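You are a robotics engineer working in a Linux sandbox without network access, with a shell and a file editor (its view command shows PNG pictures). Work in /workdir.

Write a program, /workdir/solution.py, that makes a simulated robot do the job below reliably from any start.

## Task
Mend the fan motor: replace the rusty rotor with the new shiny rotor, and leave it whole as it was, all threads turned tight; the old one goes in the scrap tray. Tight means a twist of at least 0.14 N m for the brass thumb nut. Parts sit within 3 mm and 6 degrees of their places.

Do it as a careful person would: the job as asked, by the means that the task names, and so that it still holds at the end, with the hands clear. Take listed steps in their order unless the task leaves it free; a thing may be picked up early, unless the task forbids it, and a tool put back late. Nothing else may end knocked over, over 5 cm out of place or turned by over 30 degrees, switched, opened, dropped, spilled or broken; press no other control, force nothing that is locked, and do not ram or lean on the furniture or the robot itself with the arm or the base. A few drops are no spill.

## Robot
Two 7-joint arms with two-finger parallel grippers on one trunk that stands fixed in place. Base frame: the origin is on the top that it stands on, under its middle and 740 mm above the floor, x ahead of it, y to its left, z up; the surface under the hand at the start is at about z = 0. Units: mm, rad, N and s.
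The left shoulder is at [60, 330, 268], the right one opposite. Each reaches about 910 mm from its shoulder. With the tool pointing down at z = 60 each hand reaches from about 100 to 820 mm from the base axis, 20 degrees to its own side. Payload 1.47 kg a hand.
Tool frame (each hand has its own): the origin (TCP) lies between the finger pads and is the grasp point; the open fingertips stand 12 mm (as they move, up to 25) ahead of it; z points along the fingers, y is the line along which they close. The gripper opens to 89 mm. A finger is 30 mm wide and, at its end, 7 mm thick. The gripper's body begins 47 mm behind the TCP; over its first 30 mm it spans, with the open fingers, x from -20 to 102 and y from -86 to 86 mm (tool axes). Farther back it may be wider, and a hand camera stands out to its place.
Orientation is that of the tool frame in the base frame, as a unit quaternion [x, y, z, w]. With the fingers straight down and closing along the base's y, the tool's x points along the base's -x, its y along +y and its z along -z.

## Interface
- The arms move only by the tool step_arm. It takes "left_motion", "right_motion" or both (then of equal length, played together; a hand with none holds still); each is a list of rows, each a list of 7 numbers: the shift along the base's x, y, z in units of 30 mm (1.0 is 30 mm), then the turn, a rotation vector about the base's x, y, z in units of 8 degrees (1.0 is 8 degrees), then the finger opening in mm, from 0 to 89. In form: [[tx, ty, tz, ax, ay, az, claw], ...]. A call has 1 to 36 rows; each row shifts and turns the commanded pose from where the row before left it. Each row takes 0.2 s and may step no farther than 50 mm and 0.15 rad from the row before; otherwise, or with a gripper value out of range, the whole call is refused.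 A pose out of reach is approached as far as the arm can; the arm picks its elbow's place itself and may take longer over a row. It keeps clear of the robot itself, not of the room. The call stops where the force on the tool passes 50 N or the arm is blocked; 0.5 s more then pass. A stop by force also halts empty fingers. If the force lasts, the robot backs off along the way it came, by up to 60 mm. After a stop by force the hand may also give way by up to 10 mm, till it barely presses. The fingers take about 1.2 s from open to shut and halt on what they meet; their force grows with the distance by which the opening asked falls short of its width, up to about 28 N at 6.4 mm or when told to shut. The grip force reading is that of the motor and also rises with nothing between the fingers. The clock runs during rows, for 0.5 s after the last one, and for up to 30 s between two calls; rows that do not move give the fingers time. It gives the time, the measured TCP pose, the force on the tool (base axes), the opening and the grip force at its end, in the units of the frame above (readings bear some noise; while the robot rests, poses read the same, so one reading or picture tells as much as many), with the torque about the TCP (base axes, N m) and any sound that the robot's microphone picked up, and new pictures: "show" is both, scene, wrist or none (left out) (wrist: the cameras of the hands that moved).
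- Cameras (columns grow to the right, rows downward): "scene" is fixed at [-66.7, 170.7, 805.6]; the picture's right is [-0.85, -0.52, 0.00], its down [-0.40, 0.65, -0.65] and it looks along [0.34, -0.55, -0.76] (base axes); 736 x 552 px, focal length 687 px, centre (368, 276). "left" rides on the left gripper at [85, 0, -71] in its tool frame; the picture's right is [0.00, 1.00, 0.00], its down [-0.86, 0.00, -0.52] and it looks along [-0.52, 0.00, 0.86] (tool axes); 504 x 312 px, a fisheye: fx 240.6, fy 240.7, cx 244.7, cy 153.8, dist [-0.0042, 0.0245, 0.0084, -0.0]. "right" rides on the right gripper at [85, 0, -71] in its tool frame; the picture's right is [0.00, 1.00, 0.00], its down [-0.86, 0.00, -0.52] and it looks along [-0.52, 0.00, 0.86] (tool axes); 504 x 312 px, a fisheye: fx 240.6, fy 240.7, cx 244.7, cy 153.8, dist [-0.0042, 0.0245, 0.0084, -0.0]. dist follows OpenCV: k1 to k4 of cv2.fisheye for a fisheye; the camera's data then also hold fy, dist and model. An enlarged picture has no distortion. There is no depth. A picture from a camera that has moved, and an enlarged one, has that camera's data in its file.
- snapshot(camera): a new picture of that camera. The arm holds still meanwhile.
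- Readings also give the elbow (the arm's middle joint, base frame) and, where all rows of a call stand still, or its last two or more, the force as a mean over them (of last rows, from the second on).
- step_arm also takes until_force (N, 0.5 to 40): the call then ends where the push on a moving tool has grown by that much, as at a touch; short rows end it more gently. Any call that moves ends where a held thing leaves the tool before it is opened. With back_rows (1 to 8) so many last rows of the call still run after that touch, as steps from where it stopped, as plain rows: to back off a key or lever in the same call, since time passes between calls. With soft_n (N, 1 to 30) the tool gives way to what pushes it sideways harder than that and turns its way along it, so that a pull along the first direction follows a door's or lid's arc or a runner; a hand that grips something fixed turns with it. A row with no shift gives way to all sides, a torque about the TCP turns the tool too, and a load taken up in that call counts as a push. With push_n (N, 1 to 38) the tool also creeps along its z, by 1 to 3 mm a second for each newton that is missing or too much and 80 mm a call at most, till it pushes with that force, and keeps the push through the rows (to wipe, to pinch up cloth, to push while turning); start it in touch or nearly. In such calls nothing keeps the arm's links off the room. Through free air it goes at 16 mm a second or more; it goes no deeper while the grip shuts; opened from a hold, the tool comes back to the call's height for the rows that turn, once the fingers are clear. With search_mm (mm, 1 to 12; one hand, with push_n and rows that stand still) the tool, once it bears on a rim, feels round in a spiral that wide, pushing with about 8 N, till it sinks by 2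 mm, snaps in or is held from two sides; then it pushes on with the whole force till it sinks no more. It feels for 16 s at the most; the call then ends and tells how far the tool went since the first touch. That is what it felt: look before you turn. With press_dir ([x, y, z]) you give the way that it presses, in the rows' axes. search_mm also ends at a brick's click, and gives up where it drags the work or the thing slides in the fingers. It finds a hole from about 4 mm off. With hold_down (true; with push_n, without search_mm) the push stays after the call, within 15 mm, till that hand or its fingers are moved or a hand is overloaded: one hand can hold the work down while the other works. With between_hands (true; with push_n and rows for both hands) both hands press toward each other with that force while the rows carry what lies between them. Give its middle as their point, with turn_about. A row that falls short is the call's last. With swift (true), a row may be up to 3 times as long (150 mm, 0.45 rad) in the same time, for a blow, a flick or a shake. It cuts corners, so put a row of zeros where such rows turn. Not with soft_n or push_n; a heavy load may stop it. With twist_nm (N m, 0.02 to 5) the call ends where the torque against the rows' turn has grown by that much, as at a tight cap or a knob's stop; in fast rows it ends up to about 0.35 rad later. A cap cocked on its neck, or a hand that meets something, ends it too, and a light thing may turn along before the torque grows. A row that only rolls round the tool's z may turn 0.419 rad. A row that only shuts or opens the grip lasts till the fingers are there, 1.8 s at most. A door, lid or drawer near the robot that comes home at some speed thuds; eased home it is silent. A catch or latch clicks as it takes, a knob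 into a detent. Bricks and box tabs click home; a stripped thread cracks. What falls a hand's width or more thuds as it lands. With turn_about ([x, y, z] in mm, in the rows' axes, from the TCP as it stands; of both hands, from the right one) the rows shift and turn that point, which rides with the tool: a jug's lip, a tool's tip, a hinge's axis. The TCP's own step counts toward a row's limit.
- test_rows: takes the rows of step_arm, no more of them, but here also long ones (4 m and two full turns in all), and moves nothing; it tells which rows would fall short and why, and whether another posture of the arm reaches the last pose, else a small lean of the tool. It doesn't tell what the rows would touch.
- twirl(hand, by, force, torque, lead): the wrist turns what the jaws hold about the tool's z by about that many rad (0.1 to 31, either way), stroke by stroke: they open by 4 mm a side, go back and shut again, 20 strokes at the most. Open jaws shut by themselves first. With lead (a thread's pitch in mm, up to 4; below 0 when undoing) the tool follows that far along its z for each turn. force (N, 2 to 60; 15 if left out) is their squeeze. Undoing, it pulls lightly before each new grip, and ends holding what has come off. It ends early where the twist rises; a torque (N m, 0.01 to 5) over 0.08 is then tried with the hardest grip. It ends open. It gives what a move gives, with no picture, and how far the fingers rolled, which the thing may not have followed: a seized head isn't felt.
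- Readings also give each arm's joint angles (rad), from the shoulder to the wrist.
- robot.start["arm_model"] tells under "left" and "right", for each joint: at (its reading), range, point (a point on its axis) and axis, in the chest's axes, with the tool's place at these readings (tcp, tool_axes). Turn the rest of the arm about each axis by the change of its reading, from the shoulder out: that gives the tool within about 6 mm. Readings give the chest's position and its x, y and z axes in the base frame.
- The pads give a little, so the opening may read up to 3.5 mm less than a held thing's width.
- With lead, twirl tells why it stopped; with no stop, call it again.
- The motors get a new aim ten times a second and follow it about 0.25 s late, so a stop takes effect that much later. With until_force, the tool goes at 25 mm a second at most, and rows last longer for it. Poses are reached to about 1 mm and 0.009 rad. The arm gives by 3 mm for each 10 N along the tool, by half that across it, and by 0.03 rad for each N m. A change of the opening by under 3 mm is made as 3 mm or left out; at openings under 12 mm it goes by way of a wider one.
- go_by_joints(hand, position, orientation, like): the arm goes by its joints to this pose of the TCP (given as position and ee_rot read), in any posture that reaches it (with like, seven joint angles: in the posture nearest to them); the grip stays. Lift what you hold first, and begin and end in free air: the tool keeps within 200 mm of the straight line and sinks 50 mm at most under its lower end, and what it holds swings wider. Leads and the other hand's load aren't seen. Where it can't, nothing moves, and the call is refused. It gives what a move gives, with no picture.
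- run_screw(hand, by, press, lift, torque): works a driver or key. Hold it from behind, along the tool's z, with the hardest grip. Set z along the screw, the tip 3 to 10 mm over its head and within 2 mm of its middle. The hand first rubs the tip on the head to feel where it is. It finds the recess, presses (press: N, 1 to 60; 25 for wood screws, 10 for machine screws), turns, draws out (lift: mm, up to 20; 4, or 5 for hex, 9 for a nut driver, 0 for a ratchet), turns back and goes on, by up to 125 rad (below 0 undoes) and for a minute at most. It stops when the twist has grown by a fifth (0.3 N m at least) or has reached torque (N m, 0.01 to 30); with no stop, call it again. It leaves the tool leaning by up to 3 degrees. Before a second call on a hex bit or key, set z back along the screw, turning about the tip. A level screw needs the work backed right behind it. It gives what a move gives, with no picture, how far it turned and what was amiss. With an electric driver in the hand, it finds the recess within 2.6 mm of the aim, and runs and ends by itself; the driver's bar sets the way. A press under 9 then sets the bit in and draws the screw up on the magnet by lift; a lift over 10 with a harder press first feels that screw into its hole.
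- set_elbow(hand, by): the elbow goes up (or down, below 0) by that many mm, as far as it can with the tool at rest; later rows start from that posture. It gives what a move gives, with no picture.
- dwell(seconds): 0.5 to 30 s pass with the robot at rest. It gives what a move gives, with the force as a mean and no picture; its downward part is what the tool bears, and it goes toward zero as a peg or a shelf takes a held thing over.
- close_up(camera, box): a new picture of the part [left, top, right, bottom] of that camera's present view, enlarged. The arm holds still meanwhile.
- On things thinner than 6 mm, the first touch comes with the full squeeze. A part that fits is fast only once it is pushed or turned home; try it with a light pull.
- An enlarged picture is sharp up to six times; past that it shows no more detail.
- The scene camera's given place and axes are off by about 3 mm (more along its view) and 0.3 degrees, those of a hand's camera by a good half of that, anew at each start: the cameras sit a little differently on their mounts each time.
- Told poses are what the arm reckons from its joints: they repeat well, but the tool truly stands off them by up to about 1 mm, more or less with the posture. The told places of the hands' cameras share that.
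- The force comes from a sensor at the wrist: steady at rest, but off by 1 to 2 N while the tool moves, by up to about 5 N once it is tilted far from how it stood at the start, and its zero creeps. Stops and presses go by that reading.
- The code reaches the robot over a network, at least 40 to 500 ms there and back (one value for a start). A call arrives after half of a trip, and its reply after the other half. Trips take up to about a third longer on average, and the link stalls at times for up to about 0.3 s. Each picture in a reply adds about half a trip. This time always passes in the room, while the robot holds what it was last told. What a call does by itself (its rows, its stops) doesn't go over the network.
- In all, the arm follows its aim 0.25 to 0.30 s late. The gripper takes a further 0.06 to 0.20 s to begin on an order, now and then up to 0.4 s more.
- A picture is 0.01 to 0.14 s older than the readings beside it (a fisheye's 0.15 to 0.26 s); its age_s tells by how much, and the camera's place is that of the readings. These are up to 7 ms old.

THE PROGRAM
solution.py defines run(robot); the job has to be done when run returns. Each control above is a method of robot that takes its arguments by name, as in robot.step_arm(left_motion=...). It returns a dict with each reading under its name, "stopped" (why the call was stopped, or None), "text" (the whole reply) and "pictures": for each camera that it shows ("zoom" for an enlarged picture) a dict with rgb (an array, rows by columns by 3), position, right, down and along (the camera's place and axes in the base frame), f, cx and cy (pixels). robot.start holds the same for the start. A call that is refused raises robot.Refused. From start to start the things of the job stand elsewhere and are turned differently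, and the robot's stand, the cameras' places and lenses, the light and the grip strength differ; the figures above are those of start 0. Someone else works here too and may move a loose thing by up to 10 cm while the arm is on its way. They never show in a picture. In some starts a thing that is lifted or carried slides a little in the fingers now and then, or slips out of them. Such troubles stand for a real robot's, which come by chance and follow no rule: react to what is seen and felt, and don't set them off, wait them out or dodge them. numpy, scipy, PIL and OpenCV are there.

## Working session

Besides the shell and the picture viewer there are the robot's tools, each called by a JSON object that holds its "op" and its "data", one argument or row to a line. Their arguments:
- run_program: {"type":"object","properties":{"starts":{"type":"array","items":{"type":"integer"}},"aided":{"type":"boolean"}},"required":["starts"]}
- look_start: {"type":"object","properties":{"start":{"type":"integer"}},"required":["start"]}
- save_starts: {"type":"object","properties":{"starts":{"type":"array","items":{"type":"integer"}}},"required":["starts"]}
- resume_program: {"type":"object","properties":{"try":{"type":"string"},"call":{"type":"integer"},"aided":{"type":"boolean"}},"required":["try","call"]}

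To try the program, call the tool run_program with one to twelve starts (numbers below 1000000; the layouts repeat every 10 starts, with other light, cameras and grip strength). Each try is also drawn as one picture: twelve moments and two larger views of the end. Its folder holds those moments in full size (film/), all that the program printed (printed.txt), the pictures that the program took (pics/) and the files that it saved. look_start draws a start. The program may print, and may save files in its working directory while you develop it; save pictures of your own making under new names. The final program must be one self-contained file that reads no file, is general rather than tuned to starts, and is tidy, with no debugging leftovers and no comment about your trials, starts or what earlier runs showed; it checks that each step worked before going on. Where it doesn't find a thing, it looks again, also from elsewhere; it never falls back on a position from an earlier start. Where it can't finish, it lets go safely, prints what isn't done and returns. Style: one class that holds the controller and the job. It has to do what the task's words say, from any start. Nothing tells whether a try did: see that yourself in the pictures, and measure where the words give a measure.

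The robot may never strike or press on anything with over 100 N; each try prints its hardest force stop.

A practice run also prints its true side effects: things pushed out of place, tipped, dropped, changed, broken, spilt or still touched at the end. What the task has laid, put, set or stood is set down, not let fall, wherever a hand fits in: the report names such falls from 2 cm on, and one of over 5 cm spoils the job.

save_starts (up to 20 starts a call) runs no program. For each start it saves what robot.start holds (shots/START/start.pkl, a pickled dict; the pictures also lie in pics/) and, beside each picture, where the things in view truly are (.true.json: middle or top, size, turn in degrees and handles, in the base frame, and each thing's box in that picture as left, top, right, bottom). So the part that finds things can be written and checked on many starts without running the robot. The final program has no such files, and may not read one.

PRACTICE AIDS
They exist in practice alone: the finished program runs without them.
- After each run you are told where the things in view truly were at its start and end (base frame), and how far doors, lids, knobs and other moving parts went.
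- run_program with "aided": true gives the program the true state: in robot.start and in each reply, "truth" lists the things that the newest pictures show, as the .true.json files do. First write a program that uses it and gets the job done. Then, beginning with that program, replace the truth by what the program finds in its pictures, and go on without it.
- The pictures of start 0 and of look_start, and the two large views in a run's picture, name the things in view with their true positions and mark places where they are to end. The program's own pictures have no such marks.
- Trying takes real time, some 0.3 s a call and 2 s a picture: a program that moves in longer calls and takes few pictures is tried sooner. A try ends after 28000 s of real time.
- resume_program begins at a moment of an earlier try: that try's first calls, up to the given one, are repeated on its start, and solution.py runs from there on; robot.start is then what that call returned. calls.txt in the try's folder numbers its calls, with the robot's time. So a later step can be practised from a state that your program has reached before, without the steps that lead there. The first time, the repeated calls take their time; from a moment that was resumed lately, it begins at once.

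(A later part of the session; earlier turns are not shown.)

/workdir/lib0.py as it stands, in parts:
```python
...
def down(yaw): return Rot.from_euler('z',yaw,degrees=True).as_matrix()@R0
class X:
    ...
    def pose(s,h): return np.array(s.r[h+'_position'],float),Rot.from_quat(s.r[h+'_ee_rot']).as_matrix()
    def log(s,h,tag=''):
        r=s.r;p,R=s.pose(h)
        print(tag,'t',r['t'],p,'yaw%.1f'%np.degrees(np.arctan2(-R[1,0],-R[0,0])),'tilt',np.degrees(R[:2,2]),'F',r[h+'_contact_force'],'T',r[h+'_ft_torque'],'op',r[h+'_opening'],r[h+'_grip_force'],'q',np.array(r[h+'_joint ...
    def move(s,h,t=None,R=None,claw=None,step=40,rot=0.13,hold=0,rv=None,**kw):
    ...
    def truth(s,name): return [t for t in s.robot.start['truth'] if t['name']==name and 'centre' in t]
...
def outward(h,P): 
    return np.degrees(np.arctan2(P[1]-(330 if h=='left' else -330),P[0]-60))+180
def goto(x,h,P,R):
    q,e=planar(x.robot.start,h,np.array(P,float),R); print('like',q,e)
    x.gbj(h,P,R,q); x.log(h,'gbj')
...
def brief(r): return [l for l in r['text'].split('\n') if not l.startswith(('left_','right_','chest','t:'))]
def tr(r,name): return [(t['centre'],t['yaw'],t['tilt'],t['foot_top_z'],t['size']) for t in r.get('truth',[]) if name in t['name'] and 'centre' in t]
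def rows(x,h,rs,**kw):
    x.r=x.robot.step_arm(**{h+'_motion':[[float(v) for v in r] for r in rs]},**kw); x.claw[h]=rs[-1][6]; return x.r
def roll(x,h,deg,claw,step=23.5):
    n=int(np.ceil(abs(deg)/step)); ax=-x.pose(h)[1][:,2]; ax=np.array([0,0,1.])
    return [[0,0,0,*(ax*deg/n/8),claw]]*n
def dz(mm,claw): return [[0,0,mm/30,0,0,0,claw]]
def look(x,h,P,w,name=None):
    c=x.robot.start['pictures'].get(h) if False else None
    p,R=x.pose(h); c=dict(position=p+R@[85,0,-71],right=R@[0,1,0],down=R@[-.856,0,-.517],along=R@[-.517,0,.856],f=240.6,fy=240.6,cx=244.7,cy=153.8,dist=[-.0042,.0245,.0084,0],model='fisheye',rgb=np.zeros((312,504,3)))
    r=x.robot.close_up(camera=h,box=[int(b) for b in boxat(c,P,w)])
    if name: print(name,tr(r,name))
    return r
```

View /workdir/tmp/a.png

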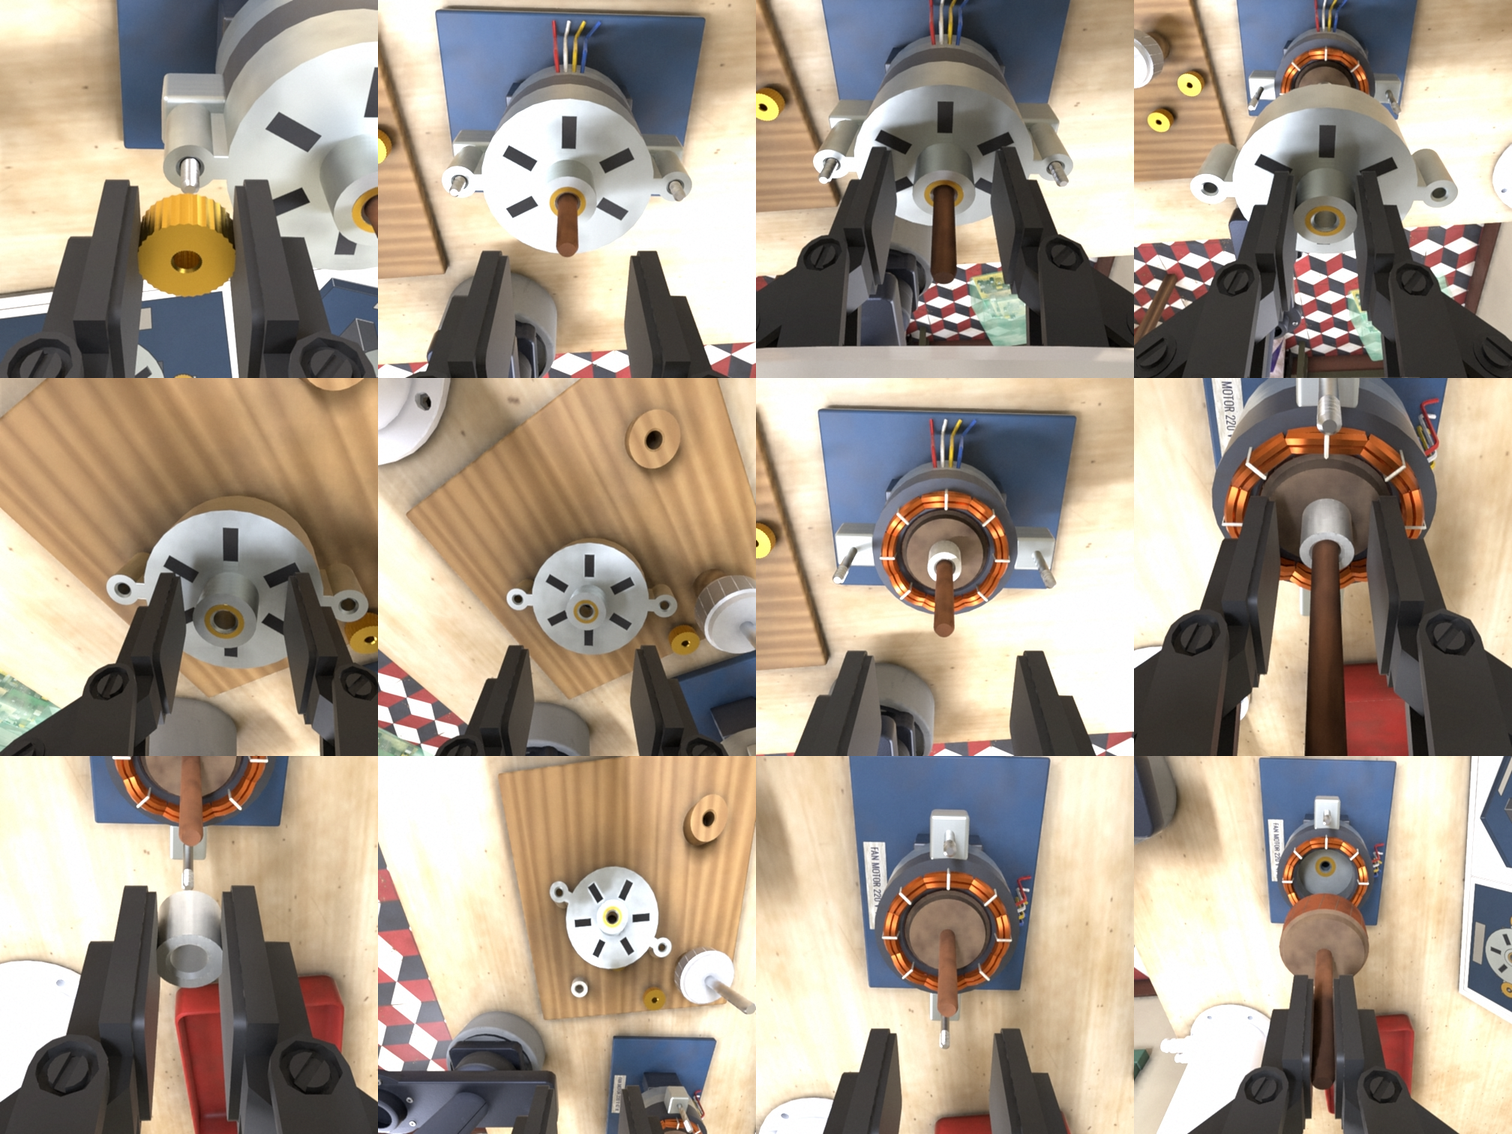

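View /workdir/tmp/b.png

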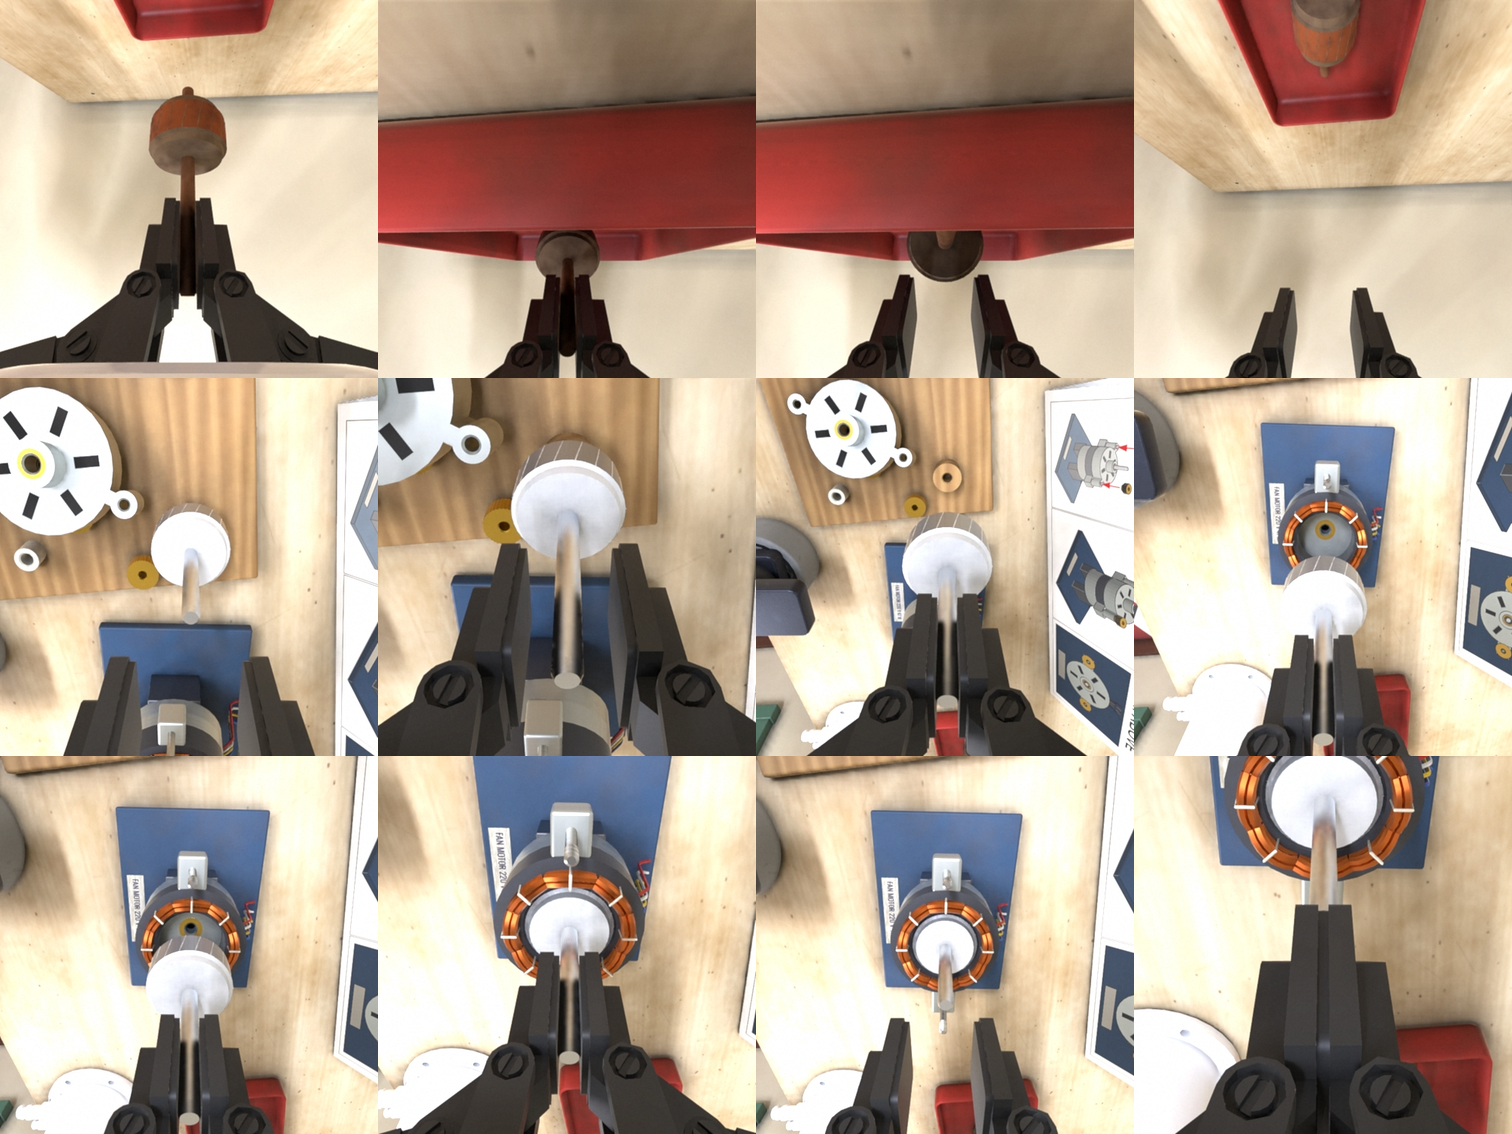

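```bash
cd /workdir
cat lib0.py > solution.py; cat >> solution.py <<'EOF'
def go(x,h,P,R,tag='',n=1):
    for i in range(n): x.move(h,P,R,hold=1)
    x.log(h,tag)
def test(x,h,rs): return x.robot.test_rows(**{h+'_motion':[[float(v) for v in r] for r in rs]})['text']
def run(robot):
    x=X(robot); h='right'; Z=np.array([0,0,1.])
    nuts=x.truth('brass thumb nut'); M=np.array(x.truth('motor end cover')[0]['centre'])*[1,1,0]
    P=[380,480,400]; goto(x,'left',P,down(outward('left',P)+150))
    P=[330,-330,400]; goto(x,h,P,down(180))
    for n in nuts:
        N=np.array(n['centre'])*[1,1,0]; R=down(outward(h,N))
        try: goto(x,h,N+Z*230,R)
        except robot.Refused as e: print('REF',e); continue
        x.move(h,claw=30)
        print(test(x,h,dz(-87,30)))
        go(x,h,N+Z*143,R,'',2)
        print('+',test(x,h,roll(x,h,170,30,10)))
        print('-',test(x,h,roll(x,h,-170,30,10)))
        if n is nuts[0]:
            rows(x,h,dz(0,0)+dz(0,0)*3); x.log(h,'shut')
            for i in range(5): rows(x,h,roll(x,h,2,0,2)+dz(0,0)*2); x.log(h,'undo')
            rows(x,h,roll(x,h,30,0,10)+dz(0,0)*2); x.log(h,'undo')
            for tw in (.1,.1,.1,.1,.1):
                rows(x,h,roll(x,h,-36,0,1.5),twist_nm=tw); x.log(h,'tw'); print(brief(x.r))
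                x.r=robot.dwell(seconds=.5); x.log(h,'dwell')
            for i in range(6): rows(x,h,roll(x,h,-4,0,2)+dz(0,0)*2); x.log(h,'on'); print(brief(x.r)[:-1])
        else:
            rows(x,h,dz(0,0)+dz(0,0)*3); x.log(h,'shut')
            p,_=x.pose(h)
            x.move(h,p+[6,0,0],step=1,until_force=25); x.log(h,'push'); look(x,h,N+Z*130,160,'fan motor body')
            x.move(h,p)
        x.move(h,claw=30); go(x,h,N+Z*230,R)
    goto(x,h,M+Z*265,down(outward(h,M)))
    print(test(x,h,dz(-140,30)))
EOF
```

```text
(no output)
```

{"op": "run_program", "data": {
  "starts": [7,3],
  "aided": true
}}

```text
start 7: the program ran to its end; ended at 82 s after 49 calls; force stops 0; side effects: none; picture: runs/009_start7/film.png
truly, at the start (base frame, mm): fan motor body middle [205.0, -322.0, 63.0], turned -78.0 degrees; shiny rotor middle [229.0, -110.0, 75.0], turned -87.0 degrees; motor end cover middle [205.0, -322.0, 111.0], turned -78.0 degrees; brass thumb nut middle [194.0, -275.0, 122.0], turned -78.0 degrees; brass thumb nut middle [215.0, -368.0, 122.0], turned -78.0 degrees; rusty rotor middle [205.0, -322.0, 103.0], turned -78.0 degrees; scrap tray top [202.0, -551.0, 4.0], turned -66.0 degrees; blue work t-shirt middle [473.0, 119.0, 43.0], its own corners (two of the hem, then the upper outer ends) [[592.0, 53.0, 2.0], [479.0, 121.0, 1.0], [501.0, 250.0, 1.0], [484.0, 7.0, 1.0]], the middle of its top edge [355.0, 150.0, 4.0], 14% lying open; fan motor leaflet middle [470.0, -298.0, 133.0], turned -73.0 degrees; motor parts rest middle [171.0, -57.0, 15.0], turned -87.0 degrees; scrap tray middle [202.0, -551.0, 16.0], turned -66.0 degrees
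truly, at the end (base frame, mm): fan motor body middle [205.0, -322.0, 63.0], turned -77.0 degrees; shiny rotor middle [229.0, -110.0, 75.0], turned -87.0 degrees; motor end cover middle [205.0, -322.0, 111.0], turned -77.0 degrees; brass thumb nut middle [194.0, -275.0, 123.0], turned -90.0 degrees; brass thumb nut middle [215.0, -369.0, 123.0], turned -77.0 degrees; rusty rotor middle [205.0, -322.0, 103.0], turned -77.0 degrees; scrap tray top [202.0, -551.0, 4.0], turned -66.0 degrees; fan motor leaflet middle [470.0, -298.0, 133.0], turned -73.0 degrees; scrap tray middle [202.0, -551.0, 16.0], turned -66.0 degrees; motor parts rest middle [171.0, -57.0, 15.0], turned -87.0 degrees; brown return box inner wall middle [101.0, -294.0, -148.0], turned to -0.0 degrees (shut 90.0, open 0.0)
truly, parts that move: brown return box inner wall turns from 90 (shut) to 0 (open) degrees: -0 at the start, -0 to -0 on the way, -0 at the end
165.6 tilt [ 0.01 -0.11] F [-0.1, 0.3, -0.4] T [-0.09, -0.07, 0.23] op 21.8 28.1 q [ 0.34 -1.42  0.06  3.14  0.06  1.42  0.09] 
[]
on t 56.5 [ 193.9 -274.7  143.8] yaw-169.4 tilt [0. 0.] F [0.3, -0.2, -0.2] T [-0.1, -0.01, 0.28] op 21.8 28.0 q [ 0.33 -1.42  0.07  3.14  0.07  1.42  0.14] 
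[]
on t 58.2 [ 193.9 -274.7  143.7] yaw-173.7 tilt [0. 0.] F [-0.2, 0.1, 0.0] T [-0.04, -0.04, 0.13] op 22.1 27.8 q [ 0.31 -1.42  0.09  3.14  0.09  1.42  0.2 ] 
[]
on t 60.0 [ 193.9 -274.7  143.7] yaw-177.5 tilt [0. 0.] F [-0.1, -0.2, -0.1] T [-0.05, -0.08, 0.17] op 22.1 27.6 q [ 0.29 -1.42  0.11  3.14  0.11  1.43  0.25] 
[]
 t 63.0 [ 193.7 -274.8  230.9] yaw-157.6 tilt [0. 0.] F [-0.5, -0.2, -0.2] T [0.03, -0.07, 0.0] op 30.1 0.1 q [ 0.37 -1.32  0.01  2.87  0.01  1.6  -0.02] 
like [-0.24 -1.25 -0.    2.85 -0.    1.54  0.  ] 2.646061147970613e-13
gbj t 64.9 [ 215.1 -367.9  229.8] yaw166.3 tilt [0.01 0.11] F [-0.3, 0.1, -0.3] T [-0.01, -0.04, 0.0] op 30.1 0.0 q [-0.23 -1.25 -0.01  2.85 -0.    1.54  0.  ] 
every row is in reach
 t 69.6 [ 214.9 -367.9  143.1] yaw166.3 tilt [0.01 0.11] F [-0.3, 0.0, -0.2] T [0.0, -0.04, 0.01] op 30.1 0.1 q [-0.23 -1.3  -0.01  3.11 -0.01  1.32  0.01] 
+ right hand would fall short: row 17 (row 17: the arm would meet the robot's body; short by 0.0 mm and 0.175 rad; no clear posture reaches the last pose from here; it does with the tool turned by [-0.244, 0.105, 0.0] rad about the base axes)
- right hand would fall short: row 17 (row 17: the arm would meet the robot's body; short by 0.0 mm and 0.157 rad; no clear posture reaches the last pose from here; it does with the tool turned by [-0.175, 0.192, 0.0] rad about the base axes)
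shut t 72.4 [ 215.3 -368.8  143.1] yaw165.7 tilt [ 0. -0.] F [-0.4, -0.8, -0.2] T [-0.05, -0.11, 0.03] op 22.1 28.6 q [-0.24 -1.29 -0.01  3.11 -0.01  1.32  0.01] 
push t 74.5 [ 217.8 -368.1  143.6] yaw165.9 tilt [-0.85 -0.36] F [-12.6, -1.1, 5.7] T [-0.06, 0.28, 0.01] op 22.1 27.5 q [-0.23 -1.25  0.01  3.1  -0.01  1.31  0.02] 
fan motor body [([206.0, -321.0, 63.0], -78.0, 1, [0.0, 127.0], [160.0, 120.0, 125.0])]
 t 79.8 [ 217.8 -368.5  230.2] yaw166.3 tilt [ 0.34 -0.04] F [-0.4, 0.1, -0.4] T [-0.02, -0.05, 0.0] op 29.4 0.0 q [-0.23 -1.24 -0.01  2.85 -0.01  1.53  0.01] 
like [ 0.06 -1.27 -0.    2.76 -0.    1.66  0.  ] 3.134914550173562e-13
gbj t 81.2 [ 205.  -321.9  264.8] yaw-176.7 tilt [0.23 0.12] F [-0.2, -0.3, -0.3] T [0.04, -0.03, 0.0] op 29.4 0.1 q [ 0.06 -1.28 -0.    2.76  0.    1.66 -0.  ] 
every row is in reach

start 3: the program ran to its end; ended at 78 s after 49 calls; force stops 0; side effects: none; picture: runs/009_start3/film.png
truly, at the start (base frame, mm): fan motor body middle [185.0, -146.0, 63.0], turned -70.0 degrees; shiny rotor middle [251.0, 100.0, 75.0], turned -87.0 degrees; motor end cover middle [185.0, -146.0, 111.0], turned -70.0 degrees; brass thumb nut middle [168.0, -101.0, 122.0], turned -70.0 degrees; brass thumb nut middle [201.0, -191.0, 122.0], turned -70.0 degrees; rusty rotor middle [185.0, -146.0, 103.0], turned -70.0 degrees; scrap tray top [192.0, -399.0, 4.0], turned -89.0 degrees; fan motor leaflet middle [430.0, -140.0, 133.0], turned -96.0 degrees; motor parts rest middle [192.0, 152.0, 15.0], turned -87.0 degrees
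truly, at the end (base frame, mm): fan motor body middle [185.0, -146.0, 63.0], turned -70.0 degrees; shiny rotor middle [251.0, 100.0, 75.0], turned -87.0 degrees; motor end cover middle [185.0, -146.0, 111.0], turned -70.0 degrees; brass thumb nut middle [168.0, -101.0, 123.0], turned -81.0 degrees; brass thumb nut middle [201.0, -191.0, 122.0], turned -70.0 degrees; rusty rotor middle [185.0, -146.0, 103.0], turned -70.0 degrees; scrap tray top [192.0, -399.0, 4.0], turned -89.0 degrees; fan motor leaflet middle [430.0, -140.0, 133.0], turned -96.0 degrees; scrap tray middle [192.0, -399.0, 16.0], turned -89.0 degrees; motor parts rest middle [192.0, 152.0, 15.0], turned -87.0 degrees; blue work t-shirt middle [481.0, 287.0, 43.0], its own corners (two of the hem, then the upper outer ends) [[596.0, 214.0, 2.0], [487.0, 289.0, 1.0], [518.0, 417.0, 1.0], [485.0, 175.0, 1.0]], the middle of its top edge [366.0, 325.0, 4.0], 14% lying open
.1 q [ 1.12 -0.69  0.    2.88  0.01  0.94 -0.17] 
on t 49.2 [ 168.3 -100.1  142.2] yaw-110.0 tilt [-0.36  0.31] F [0.1, 0.3, -0.1] T [-0.04, -0.03, 0.13] op 21.3 27.9 q [ 1.11 -0.69  0.02  2.89  0.02  0.94 -0.11] 
[]
on t 50.9 [ 168.3 -100.1  142.2] yaw-113.9 tilt [-0.25  0.38] F [0.2, 0.5, 0.0] T [0.0, -0.03, -0.08] op 21.3 27.9 q [ 1.09 -0.69  0.03  2.89  0.04  0.94 -0.05] 
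[]
on t 52.6 [ 168.4 -100.2  142.2] yaw-117.7 tilt [-0.24  0.39] F [0.2, 0.4, 0.0] T [-0.04, -0.04, 0.16] op 21.3 28.2 q [ 1.08 -0.69  0.05  2.89  0.05  0.94  0.  ] 
[]
on t 54.2 [ 168.4 -100.1  142.2] yaw-121.8 tilt [-0.22  0.4 ] F [0.2, 0.6, -0.1] T [-0.09, -0.11, 0.13] op 21.3 27.9 q [ 1.06 -0.69  0.07  2.89  0.06  0.94  0.07] 
[]
on t 55.9 [ 168.4 -100.   142.1] yaw-125.7 tilt [-0.11  0.46] F [0.1, -0.6, 0.7] T [0.01, -0.04, 0.26] op 21.3 28.1 q [ 1.05 -0.69  0.08  2.89  0.07  0.94  0.13] 
[]
on t 57.6 [168.5 -99.9 142. ] yaw-129.7 tilt [-0.04  0.36] F [0.4, 0.5, 0.0] T [-0.08, -0.01, 0.21] op 21.7 28.3 q [ 1.03 -0.69  0.1   2.89  0.08  0.94  0.18] 
[]
 t 60.6 [ 167.7 -101.8  230.2] yaw-115.2 tilt [ 0.03 -0.25] F [0.1, 0.0, 0.0] T [0.01, 0.01, -0.02] op 30.4 0.0 q [ 1.08 -0.8   0.04  2.68  0.03  1.26 -0.03] 
like [ 0.78 -1.05 -0.    2.79 -0.    1.4   0.  ] 7.783086175550124e-11
gbj t 62.0 [ 201.2 -190.9  229.9] yaw-135.5 tilt [0.17 0.19] F [0.1, 0.1, -0.3] T [-0.01, 0.01, -0.01] op 30.4 0.1 q [ 0.79 -1.06 -0.01  2.8  -0.01  1.4   0.01] 
every row is in reach
 t 66.4 [ 200.7 -190.9  142.8] yaw-135.5 tilt [-0.27 -0.24] F [0.1, 0.1, -0.1] T [-0.03, 0.02, -0.01] op 30.4 0.0 q [ 0.78 -1.   -0.    3.02 -0.    1.13  0.  ] 
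+ every row is in reach
- every row is in reach
shut t 69.2 [ 200.6 -190.8  142.7] yaw-135.5 tilt [-0.27 -0.24] F [-0.8, 1.0, -0.1] T [-0.03, 0.0, -0.02] op 22.0 28.2 q [ 0.78 -1.   -0.    3.02 -0.    1.13  0.  ] 
push t 71.3 [ 203.5 -190.5  143.8] yaw-135.4 tilt [-1.19 -0.12] F [-14.2, 4.8, 4.5] T [0.03, 0.32, 0.02] op 22.0 27.8 q [ 0.78 -0.97 -0.02  3.01 -0.    1.12 -0.01] 
fan motor body [([186.0, -146.0, 63.0], -70.0, 1, [0.0, 127.0], [160.0, 120.0, 125.0])]
 t 76.2 [ 203.3 -191.4  229.2] yaw-135.3 tilt [0.17 0.19] F [0.2, 0.1, -0.2] T [-0.02, 0.03, -0.01] op 30.8 0.0 q [ 0.77 -1.05  0.    2.8   0.    1.39 -0.01] 
like [ 0.97 -0.93  0.    2.65 -0.    1.42  0.  ] 1.8133050616597756e-13
gbj t 77.5 [ 184.5 -145.8  265.8] yaw-124.1 tilt [-0.05 -0.15] F [0.1, 0.0, 0.1] T [0.0, 0.01, -0.01] op 30.8 0.1 q [ 0.95 -0.93  0.02  2.64  0.02  1.43 -0.02] 
every row is in reach
```

```bash
cd /workdir; for R in $(ls -d runs/* | tail -2); do echo $R; cat $R/printed.txt | sed 's/ tilt \[[^]]*\]//; s/stopped in row//; s/the force on the tool changed by as much as was asked.*/TOUCH/; s/\["right joints allow.*//' | grep -v '^$' | grep -v '^\[\]' | cut -c1-250 | head -70; done
```

```text
runs/009_start3
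like [-0.44 -0.39 -0.    1.93 -0.    1.6   2.62] 6.918656936250045e-10
gbj t 6.3 [380.4 479.9 400.2] yaw-4.7 F [0.0, 0.0, 0.1] T [0.0, -0.01, -0.01] op 88.9 0.0 q [-0.46 -0.39  0.02  1.93  0.    1.6   2.62] 
like [-0.   -0.66  0.    2.12 -0.    1.68  0.  ] 1.723492459859699e-12
gbj t 10.5 [ 329.5 -329.9  399.5] yaw180.0 F [-0.1, 0.0, -0.1] T [0.0, -0.01, 0.0] op 88.9 0.1 q [ 0.   -0.66 -0.    2.12  0.    1.68  0.  ] 
like [ 1.13 -0.79 -0.    2.68 -0.    1.25  0.  ] 1.3760143247054657e-10
gbj t 12.9 [ 167.6 -100.7  229.8] yaw-115.3 F [0.0, 0.1, 0.1] T [-0.02, 0.01, -0.01] op 88.9 0.0 q [ 1.1  -0.79  0.02  2.68  0.02  1.25 -0.02] 
every row is in reach
 t 18.0 [ 168.6 -100.2  142.9] yaw-115.3 F [0.0, 0.1, 0.0] T [-0.01, 0.0, -0.01] op 29.7 0.1 q [ 1.09 -0.68  0.04  2.88  0.03  0.94 -0.02] 
+ every row is in reach
- every row is in reach
shut t 20.9 [ 168.3 -100.1  142.8] yaw-115.3 F [-1.7, 1.5, 0.0] T [-0.08, 0.1, -0.01] op 21.3 28.1 q [ 1.09 -0.68  0.04  2.88  0.03  0.94 -0.02] 
undo t 22.4 [ 168.2 -100.2  142.8] yaw-113.5 F [-0.2, 0.1, 0.0] T [-0.05, 0.04, -0.06] op 21.3 27.8 q [ 1.1  -0.69  0.03  2.89  0.03  0.94 -0.05] 
undo t 23.9 [ 168.2 -100.2  142.8] yaw-111.5 F [-0.3, -0.8, 0.5] T [0.02, -0.1, -0.03] op 21.3 27.9 q [ 1.11 -0.69  0.02  2.89  0.02  0.94 -0.08] 
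undo t 25.3 [ 168.2 -100.2  142.8] yaw-109.2 F [-0.1, 0.5, 0.0] T [-0.05, 0.05, -0.05] op 21.3 27.8 q [ 1.11 -0.69  0.02  2.89  0.01  0.94 -0.12] 
undo t 26.8 [ 168.2 -100.2  142.8] yaw-107.2 F [-0.2, 0.3, -0.1] T [0.02, -0.09, -0.01] op 21.3 28.0 q [ 1.12 -0.69  0.01  2.89  0.01  0.94 -0.14] 
undo t 28.3 [ 168.2 -100.2  142.8] yaw-105.2 F [-0.1, -0.4, 0.2] T [0.11, 0.03, -0.08] op 21.3 28.1 q [ 1.13 -0.69  0.    2.89  0.    0.94 -0.18] 
undo t 30.2 [ 167.9 -100.1  142.4] yaw-74.9 F [-3.7, -1.0, 1.3] T [0.04, 0.0, -0.03] op 21.3 27.5 q [ 1.25 -0.69 -0.13  2.89 -0.09  0.94 -0.63] 
tw t 35.9 [ 168.2 -100.1  142.3] yaw-102.3 F [-0.9, 0.6, 0.0] T [-0.06, -0.02, 0.06] op 21.3 28.3 q [ 1.14 -0.69 -0.01  2.89 -0.01  0.94 -0.22]  19 (right hand): the torque grew by the amount asked; the commanded pose is now the measured one
dwell t 37.2 [ 168.2 -100.1  142.3] yaw-102.2 F [0.2, -0.1, -0.1] T [-0.03, 0.02, -0.09] op 21.3 28.5 q [ 1.14 -0.69 -0.01  2.89 -0.01  0.94 -0.22] 
tw t 38.5 [ 168.2 -100.1  142.3] yaw-103.8 F [-0.1, -0.4, 0.4] T [0.0, 0.0, -0.1] op 21.3 28.0 q [ 1.14 -0.69 -0.01  2.89 -0.    0.94 -0.2 ]  3 (right hand): the torque grew by the amount asked; the commanded pose is now the measured one
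dwell t 39.8 [ 168.2 -100.1  142.3] yaw-103.6 F [0.3, 0.5, 0.1] T [-0.12, 0.04, -0.04] op 21.3 27.6 q [ 1.14 -0.69 -0.01  2.89 -0.    0.94 -0.2 ] 
tw t 41.1 [ 168.2 -100.1  142.3] yaw-105.0 F [0.4, 0.5, -0.2] T [-0.05, 0.01, -0.11] op 21.3 27.5 q [ 1.13 -0.69 -0.    2.89  0.    0.94 -0.18]  3 (right hand): the torque grew by the amount asked; the commanded pose is now the measured one
dwell t 42.4 [ 168.2 -100.1  142.3] yaw-104.8 F [0.2, 0.2, -0.1] T [-0.11, 0.07, -0.04] op 21.3 27.8 q [ 1.13 -0.69 -0.01  2.89  0.    0.94 -0.19] 
tw t 43.7 [ 168.3 -100.1  142.3] yaw-105.8 F [0.4, 0.8, -0.1] T [-0.02, 0.05, -0.12] op 21.3 28.2 q [ 1.13 -0.69  0.    2.89  0.01  0.94 -0.17]  3 (right hand): the torque grew by the amount asked; the commanded pose is now the measured one
dwell t 45.0 [ 168.3 -100.1  142.3] yaw-105.7 F [0.3, 0.8, 0.0] T [-0.01, 0.02, -0.02] op 21.3 28.0 q [ 1.13 -0.69 -0.    2.89  0.01  0.94 -0.17] 
tw t 46.2 [ 168.3 -100.1  142.3] yaw-106.3 F [-0.3, -0.3, 0.1] T [0.12, 0.07, -0.05] op 21.3 28.0 q [ 1.12 -0.69  0.    2.89  0.01  0.94 -0.17]  3 (right hand): the torque grew by the amount asked; the commanded pose is now the measured one
dwell t 47.5 [ 168.3 -100.1  142.3] yaw-106.1 F [-0.2, -0.5, 0.2] T [0.09, -0.07, 0.0] op 21.3 28.1 q [ 1.12 -0.69  0.    2.88  0.01  0.94 -0.17] 
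on t 49.2 [ 168.3 -100.1  142.2] yaw-110.0 F [0.1, 0.3, -0.1] T [-0.04, -0.03, 0.13] op 21.3 27.9 q [ 1.11 -0.69  0.02  2.89  0.02  0.94 -0.11] 
on t 50.9 [ 168.3 -100.1  142.2] yaw-113.9 F [0.2, 0.5, 0.0] T [0.0, -0.03, -0.08] op 21.3 27.9 q [ 1.09 -0.69  0.03  2.89  0.04  0.94 -0.05] 
on t 52.6 [ 168.4 -100.2  142.2] yaw-117.7 F [0.2, 0.4, 0.0] T [-0.04, -0.04, 0.16] op 21.3 28.2 q [ 1.08 -0.69  0.05  2.89  0.05  0.94  0.  ] 
on t 54.2 [ 168.4 -100.1  142.2] yaw-121.8 F [0.2, 0.6, -0.1] T [-0.09, -0.11, 0.13] op 21.3 27.9 q [ 1.06 -0.69  0.07  2.89  0.06  0.94  0.07] 
on t 55.9 [ 168.4 -100.   142.1] yaw-125.7 F [0.1, -0.6, 0.7] T [0.01, -0.04, 0.26] op 21.3 28.1 q [ 1.05 -0.69  0.08  2.89  0.07  0.94  0.13] 
on t 57.6 [168.5 -99.9 142. ] yaw-129.7 F [0.4, 0.5, 0.0] T [-0.08, -0.01, 0.21] op 21.7 28.3 q [ 1.03 -0.69  0.1   2.89  0.08  0.94  0.18] 
 t 60.6 [ 167.7 -101.8  230.2] yaw-115.2 F [0.1, 0.0, 0.0] T [0.01, 0.01, -0.02] op 30.4 0.0 q [ 1.08 -0.8   0.04  2.68  0.03  1.26 -0.03] 
like [ 0.78 -1.05 -0.    2.79 -0.    1.4   0.  ] 7.783086175550124e-11
gbj t 62.0 [ 201.2 -190.9  229.9] yaw-135.5 F [0.1, 0.1, -0.3] T [-0.01, 0.01, -0.01] op 30.4 0.1 q [ 0.79 -1.06 -0.01  2.8  -0.01  1.4   0.01] 
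every row is in reach
 t 66.4 [ 200.7 -190.9  142.8] yaw-135.5 F [0.1, 0.1, -0.1] T [-0.03, 0.02, -0.01] op 30.4 0.0 q [ 0.78 -1.   -0.    3.02 -0.    1.13  0.  ] 
+ every row is in reach
- every row is in reach
shut t 69.2 [ 200.6 -190.8  142.7] yaw-135.5 F [-0.8, 1.0, -0.1] T [-0.03, 0.0, -0.02] op 22.0 28.2 q [ 0.78 -1.   -0.    3.02 -0.    1.13  0.  ] 
push t 71.3 [ 203.5 -190.5  143.8] yaw-135.4 F [-14.2, 4.8, 4.5] T [0.03, 0.32, 0.02] op 22.0 27.8 q [ 0.78 -0.97 -0.02  3.01 -0.    1.12 -0.01] 
fan motor body [([186.0, -146.0, 63.0], -70.0, 1, [0.0, 127.0], [160.0, 120.0, 125.0])]
 t 76.2 [ 203.3 -191.4  229.2] yaw-135.3 F [0.2, 0.1, -0.2] T [-0.02, 0.03, -0.01] op 30.8 0.0 q [ 0.77 -1.05  0.    2.8   0.    1.39 -0.01] 
like [ 0.97 -0.93  0.    2.65 -0.    1.42  0.  ] 1.8133050616597756e-13
gbj t 77.5 [ 184.5 -145.8  265.8] yaw-124.1 F [0.1, 0.0, 0.1] T [0.0, 0.01, -0.01] op 30.8 0.1 q [ 0.95 -0.93  0.02  2.64  0.02  1.43 -0.02] 
every row is in reach
runs/009_start7
like [-0.44 -0.39  0.    1.93  0.    1.6   2.62] 2.0463630789890885e-14
gbj t 6.5 [379.7 480.7 400.3] yaw-4.9 F [0.0, 0.0, 0.0] T [0.01, -0.01, 0.0] op 89.0 0.1 q [-0.45 -0.39  0.01  1.93  0.01  1.6   2.61] 
like [ 0.   -0.66 -0.    2.12 -0.    1.68  0.  ] 1.3535961987537977e-14
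gbj t 9.4 [ 330.1 -329.6  400. ] yaw-179.7 F [0.4, -0.3, -0.3] T [0.04, 0.05, 0.0] op 89.0 0.0 q [ 0.   -0.66 -0.    2.12  0.    1.68 -0.  ] 
like [ 0.39 -1.32 -0.    2.87 -0.    1.6   0.  ] 7.94250354374526e-11
gbj t 11.3 [ 194.  -275.6  229.6] yaw-157.7 F [0.0, -0.2, 0.2] T [0.03, -0.01, 0.0] op 89.0 0.0 q [ 0.38 -1.33  0.    2.87  0.01  1.6  -0.01] 
every row is in reach
 t 16.9 [ 193.9 -274.9  142.8] yaw-157.3 F [0.1, 0.0, 0.0] T [0.01, 0.01, 0.01] op 29.4 0.1 q [ 0.38 -1.41  0.01  3.14  0.01  1.42 -0.02] 
+ right hand would fall short: row 16, 17 (row 16: the arm would meet the robot's body; short by 0.0 mm and 0.192 rad; no clear posture reaches the last pose from here; it does with the tool turned by [-0.506, -0.122, 0.0] rad about the base axes)
- right hand would fall short: row 16, 17 (row 16: the arm would meet the robot's body; short by 0.0 mm and 0.175 rad; no clear posture reaches the last pose from here; it does with the tool turned by [-0.279, 0.436, 0.0] rad about the base axes)
shut t 19.9 [ 193.9 -274.9  144. ] yaw-157.2 F [-0.4, 0.0, -0.3] T [-0.12, -0.08, 0.06] op 21.8 27.8 q [ 0.38 -1.41  0.01  3.13  0.01  1.42 -0.02] 
undo t 21.4 [ 194.  -274.9  144. ] yaw-155.8 F [0.2, 0.3, -0.2] T [-0.01, -0.02, -0.07] op 21.8 28.0 q [ 0.39 -1.41  0.    3.13  0.    1.42 -0.04] 
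undo t 22.9 [ 194.  -274.9  144. ] yaw-153.8 F [0.0, 0.1, 0.2] T [0.07, -0.01, -0.11] op 21.1 28.1 q [ 0.39 -1.41 -0.01  3.13 -0.    1.42 -0.07] 
undo t 24.4 [ 193.9 -274.9  144. ] yaw-151.5 F [-0.4, -0.3, 0.2] T [0.0, -0.01, 0.01] op 21.1 28.3 q [ 0.4  -1.41 -0.01  3.14 -0.01  1.42 -0.1 ] 
undo t 26.0 [ 193.9 -274.9  144. ] yaw-149.5 F [-0.1, 0.1, 0.1] T [-0.04, -0.11, 0.0] op 21.1 27.9 q [ 0.41 -1.41 -0.02  3.13 -0.02  1.42 -0.12] 
undo t 27.6 [ 193.9 -275.   144. ] yaw-147.4 F [-0.1, -0.4, 0.4] T [0.13, 0.06, -0.1] op 21.1 28.7 q [ 0.42 -1.41 -0.03  3.13 -0.03  1.42 -0.15] 
undo t 29.5 [ 194.1 -275.2  144. ] yaw-117.2 F [-0.7, -0.3, 2.4] T [0.05, -0.08, 0.02] op 21.1 27.8 q [ 0.53 -1.42 -0.16  3.13 -0.16  1.43 -0.56] 
tw t 35.8 [ 193.9 -275.   143.9] yaw-145.0 F [-0.2, -0.1, 0.4] T [0.1, 0.02, -0.1] op 21.1 27.7 q [ 0.42 -1.42 -0.04  3.14 -0.04  1.42 -0.19]  19 (right hand): the torque grew by the amount asked; the commanded pose is now the measured one
dwell t 37.1 [ 193.9 -275.   143.9] yaw-144.8 F [-0.1, 0.6, 0.0] T [-0.15, -0.07, 0.04] op 21.1 27.6 q [ 0.42 -1.42 -0.04  3.14 -0.04  1.42 -0.19] 
tw t 40.4 [ 193.9 -274.9  143.9] yaw-153.9 F [-0.4, 0.3, 0.0] T [0.01, -0.04, -0.09] op 21.1 28.0 q [ 0.39 -1.42  0.01  3.14  0.    1.42 -0.07]  7 (right hand): the torque grew by the amount asked; the commanded pose is now the measured one
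dwell t 41.7 [ 193.9 -274.9  143.9] yaw-153.8 F [-0.6, 0.4, 0.5] T [-0.07, -0.02, -0.01] op 21.1 27.9 q [ 0.39 -1.42  0.01  3.14  0.    1.42 -0.07] 
tw t 43.0 [ 193.9 -274.9  143.8] yaw-154.1 F [-0.5, 0.4, -0.1] T [-0.05, -0.06, -0.17] op 21.1 27.8 q [ 0.39 -1.42  0.01  3.14  0.01  1.42 -0.07]  2 (right hand): the torque grew by the amount asked; the commanded pose is now the measured one
dwell t 44.4 [ 193.9 -274.9  143.8] yaw-153.8 F [-0.4, 0.4, 0.3] T [-0.08, 0.02, -0.07] op 21.1 28.7 q [ 0.39 -1.42  0.01  3.14  0.    1.42 -0.07] 
tw t 45.6 [ 193.9 -274.9  143.8] yaw-154.1 F [-0.3, 0.5, -0.1] T [-0.05, -0.07, -0.17] op 21.1 28.2 q [ 0.39 -1.42  0.01  3.14  0.01  1.42 -0.07]  2 (right hand): the torque grew by the amount asked; the commanded pose is now the measured one
dwell t 47.0 [ 193.9 -274.9  143.8] yaw-153.8 F [-0.2, 0.2, -0.1] T [0.0, 0.02, -0.04] op 21.1 27.5 q [ 0.39 -1.42  0.01  3.14  0.    1.42 -0.07] 
tw t 48.2 [ 193.9 -274.9  143.8] yaw-154.2 F [0.0, 0.2, 0.0] T [0.01, 0.0, -0.17] op 21.1 28.3 q [ 0.39 -1.42  0.01  3.14  0.01  1.42 -0.07]  2 (right hand): the torque grew by the amount asked; the commanded pose is now the measured one
dwell t 49.6 [ 193.9 -274.9  143.8] yaw-153.9 F [0.0, -0.3, 0.3] T [0.09, 0.04, -0.15] op 21.1 27.9 q [ 0.39 -1.42  0.01  3.14  0.01  1.42 -0.07] 
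on t 51.3 [ 193.9 -274.8  143.8] yaw-157.5 F [0.2, -0.1, 0.1] T [0.01, 0.04, 0.15] op 21.1 27.5 q [ 0.37 -1.41  0.02  3.14  0.02  1.42 -0.02] 
on t 53.0 [ 193.9 -274.8  143.8] yaw-161.7 F [-0.2, -0.4, 0.2] T [0.07, 0.0, 0.15] op 21.8 27.7 q [ 0.36 -1.42  0.04  3.14  0.04  1.42  0.04] 
on t 54.7 [ 193.9 -274.8  143.8] yaw-165.6 F [-0.1, 0.3, -0.4] T [-0.09, -0.07, 0.23] op 21.8 28.1 q [ 0.34 -1.42  0.06  3.14  0.06  1.42  0.09] 
on t 56.5 [ 193.9 -274.7  143.8] yaw-169.4 F [0.3, -0.2, -0.2] T [-0.1, -0.01, 0.28] op 21.8 28.0 q [ 0.33 -1.42  0.07  3.14  0.07  1.42  0.14] 
on t 58.2 [ 193.9 -274.7  143.7] yaw-173.7 F [-0.2, 0.1, 0.0] T [-0.04, -0.04, 0.13] op 22.1 27.8 q [ 0.31 -1.42  0.09  3.14  0.09  1.42  0.2 ] 
on t 60.0 [ 193.9 -274.7  143.7] yaw-177.5 F [-0.1, -0.2, -0.1] T [-0.05, -0.08, 0.17] op 22.1 27.6 q [ 0.29 -1.42  0.11  3.14  0.11  1.43  0.25] 
 t 63.0 [ 193.7 -274.8  230.9] yaw-157.6 F [-0.5, -0.2, -0.2] T [0.03, -0.07, 0.0] op 30.1 0.1 q [ 0.37 -1.32  0.01  2.87  0.01  1.6  -0.02] 
like [-0.24 -1.25 -0.    2.85 -0.    1.54  0.  ] 2.646061147970613e-13
gbj t 64.9 [ 215.1 -367.9  229.8] yaw166.3 F [-0.3, 0.1, -0.3] T [-0.01, -0.04, 0.0] op 30.1 0.0 q [-0.23 -1.25 -0.01  2.85 -0.    1.54  0.  ] 
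every row is in reach
 t 69.6 [ 214.9 -367.9  143.1] yaw166.3 F [-0.3, 0.0, -0.2] T [0.0, -0.04, 0.01] op 30.1 0.1 q [-0.23 -1.3  -0.01  3.11 -0.01  1.32  0.01] 
+ right hand would fall short: row 17 (row 17: the arm would meet the robot's body; short by 0.0 mm and 0.175 rad; no clear posture reaches the last pose from here; it does with the tool turned by [-0.244, 0.105, 0.0] rad about the base axes)
- right hand would fall short: row 17 (row 17: the arm would meet the robot's body; short by 0.0 mm and 0.157 rad; no clear posture reaches the last pose from here; it does with the tool turned by [-0.175, 0.192, 0.0] rad about the base axes)
shut t 72.4 [ 215.3 -368.8  143.1] yaw165.7 F [-0.4, -0.8, -0.2] T [-0.05, -0.11, 0.03] op 22.1 28.6 q [-0.24 -1.29 -0.01  3.11 -0.01  1.32  0.01] 
push t 74.5 [ 217.8 -368.1  143.6] yaw165.9 F [-12.6, -1.1, 5.7] T [-0.06, 0.28, 0.01] op 22.1 27.5 q [-0.23 -1.25  0.01  3.1  -0.01  1.31  0.02] 
fan motor body [([206.0, -321.0, 63.0], -78.0, 1, [0.0, 127.0], [160.0, 120.0, 125.0])]
 t 79.8 [ 217.8 -368.5  230.2] yaw166.3 F [-0.4, 0.1, -0.4] T [-0.02, -0.05, 0.0] op 29.4 0.0 q [-0.23 -1.24 -0.01  2.85 -0.01  1.53  0.01] 
like [ 0.06 -1.27 -0.    2.76 -0.    1.66  0.  ] 3.134914550173562e-13
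gbj t 81.2 [ 205.  -321.9  264.8] yaw-176.7 F [-0.2, -0.3, -0.3] T [0.04, -0.03, 0.0] op 29.4 0.1 q [ 0.06 -1.28 -0.    2.76  0.    1.66 -0.  ] 
every row is in reach
```

```bash
cd /workdir
grep -n . runs/009_start7/calls.txt | sed -n 7,12p
cat lib0.py > solution.py; cat >> solution.py <<'EOF'
def run(robot):
    x=X(robot); h='right'; N=np.array([194,-275,130.])
    def meas(tag,n=8):
        T=[]
        for i in range(n): rows(x,h,dz(0,0)); T.append(x.r['right_ft_torque'][2])
        p,R=x.pose(h); r=look(x,h,N,100)
        print(tag,'yaw %.1f'%np.degrees(np.arctan2(-R[1,0],-R[0,0])),'T %.3f sd %.3f'%(np.mean(T),np.std(T)),x.r['right_opening'],[t[1] for t in tr(r,'nut') if t[0][1]>-300],[t[1] for t in tr(r,'body')])
    rows(x,h,roll(x,h,40,0,10)); meas('undone',3)
    for d in (20,10,5,5,5,5,5,5,10,10,20,40):
        rows(x,h,roll(x,h,-d,0,2.5)); b=brief(x.r); meas(str(b) if b else '')
    rows(x,h,dz(0,30)); meas('regrip')
    rows(x,h,dz(0,30)+roll(x,h,90,30))
    x.r=robot.twirl(hand=h,by=1.5,torque=0.4,force=60,lead=1.); print(brief(x.r)); meas('twirled',2)
    rows(x,h,roll(x,h,30,0,3),twist_nm=.3); print(x.r['stopped']); meas('undo',2)
EOF
```

```text
7:7 16.9 s step_arm
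8:8 17.2 s test_rows
9:9 17.6 s test_rows
10:10 19.9 s step_arm
11:11 21.4 s step_arm
12:12 22.9 s step_arm
```

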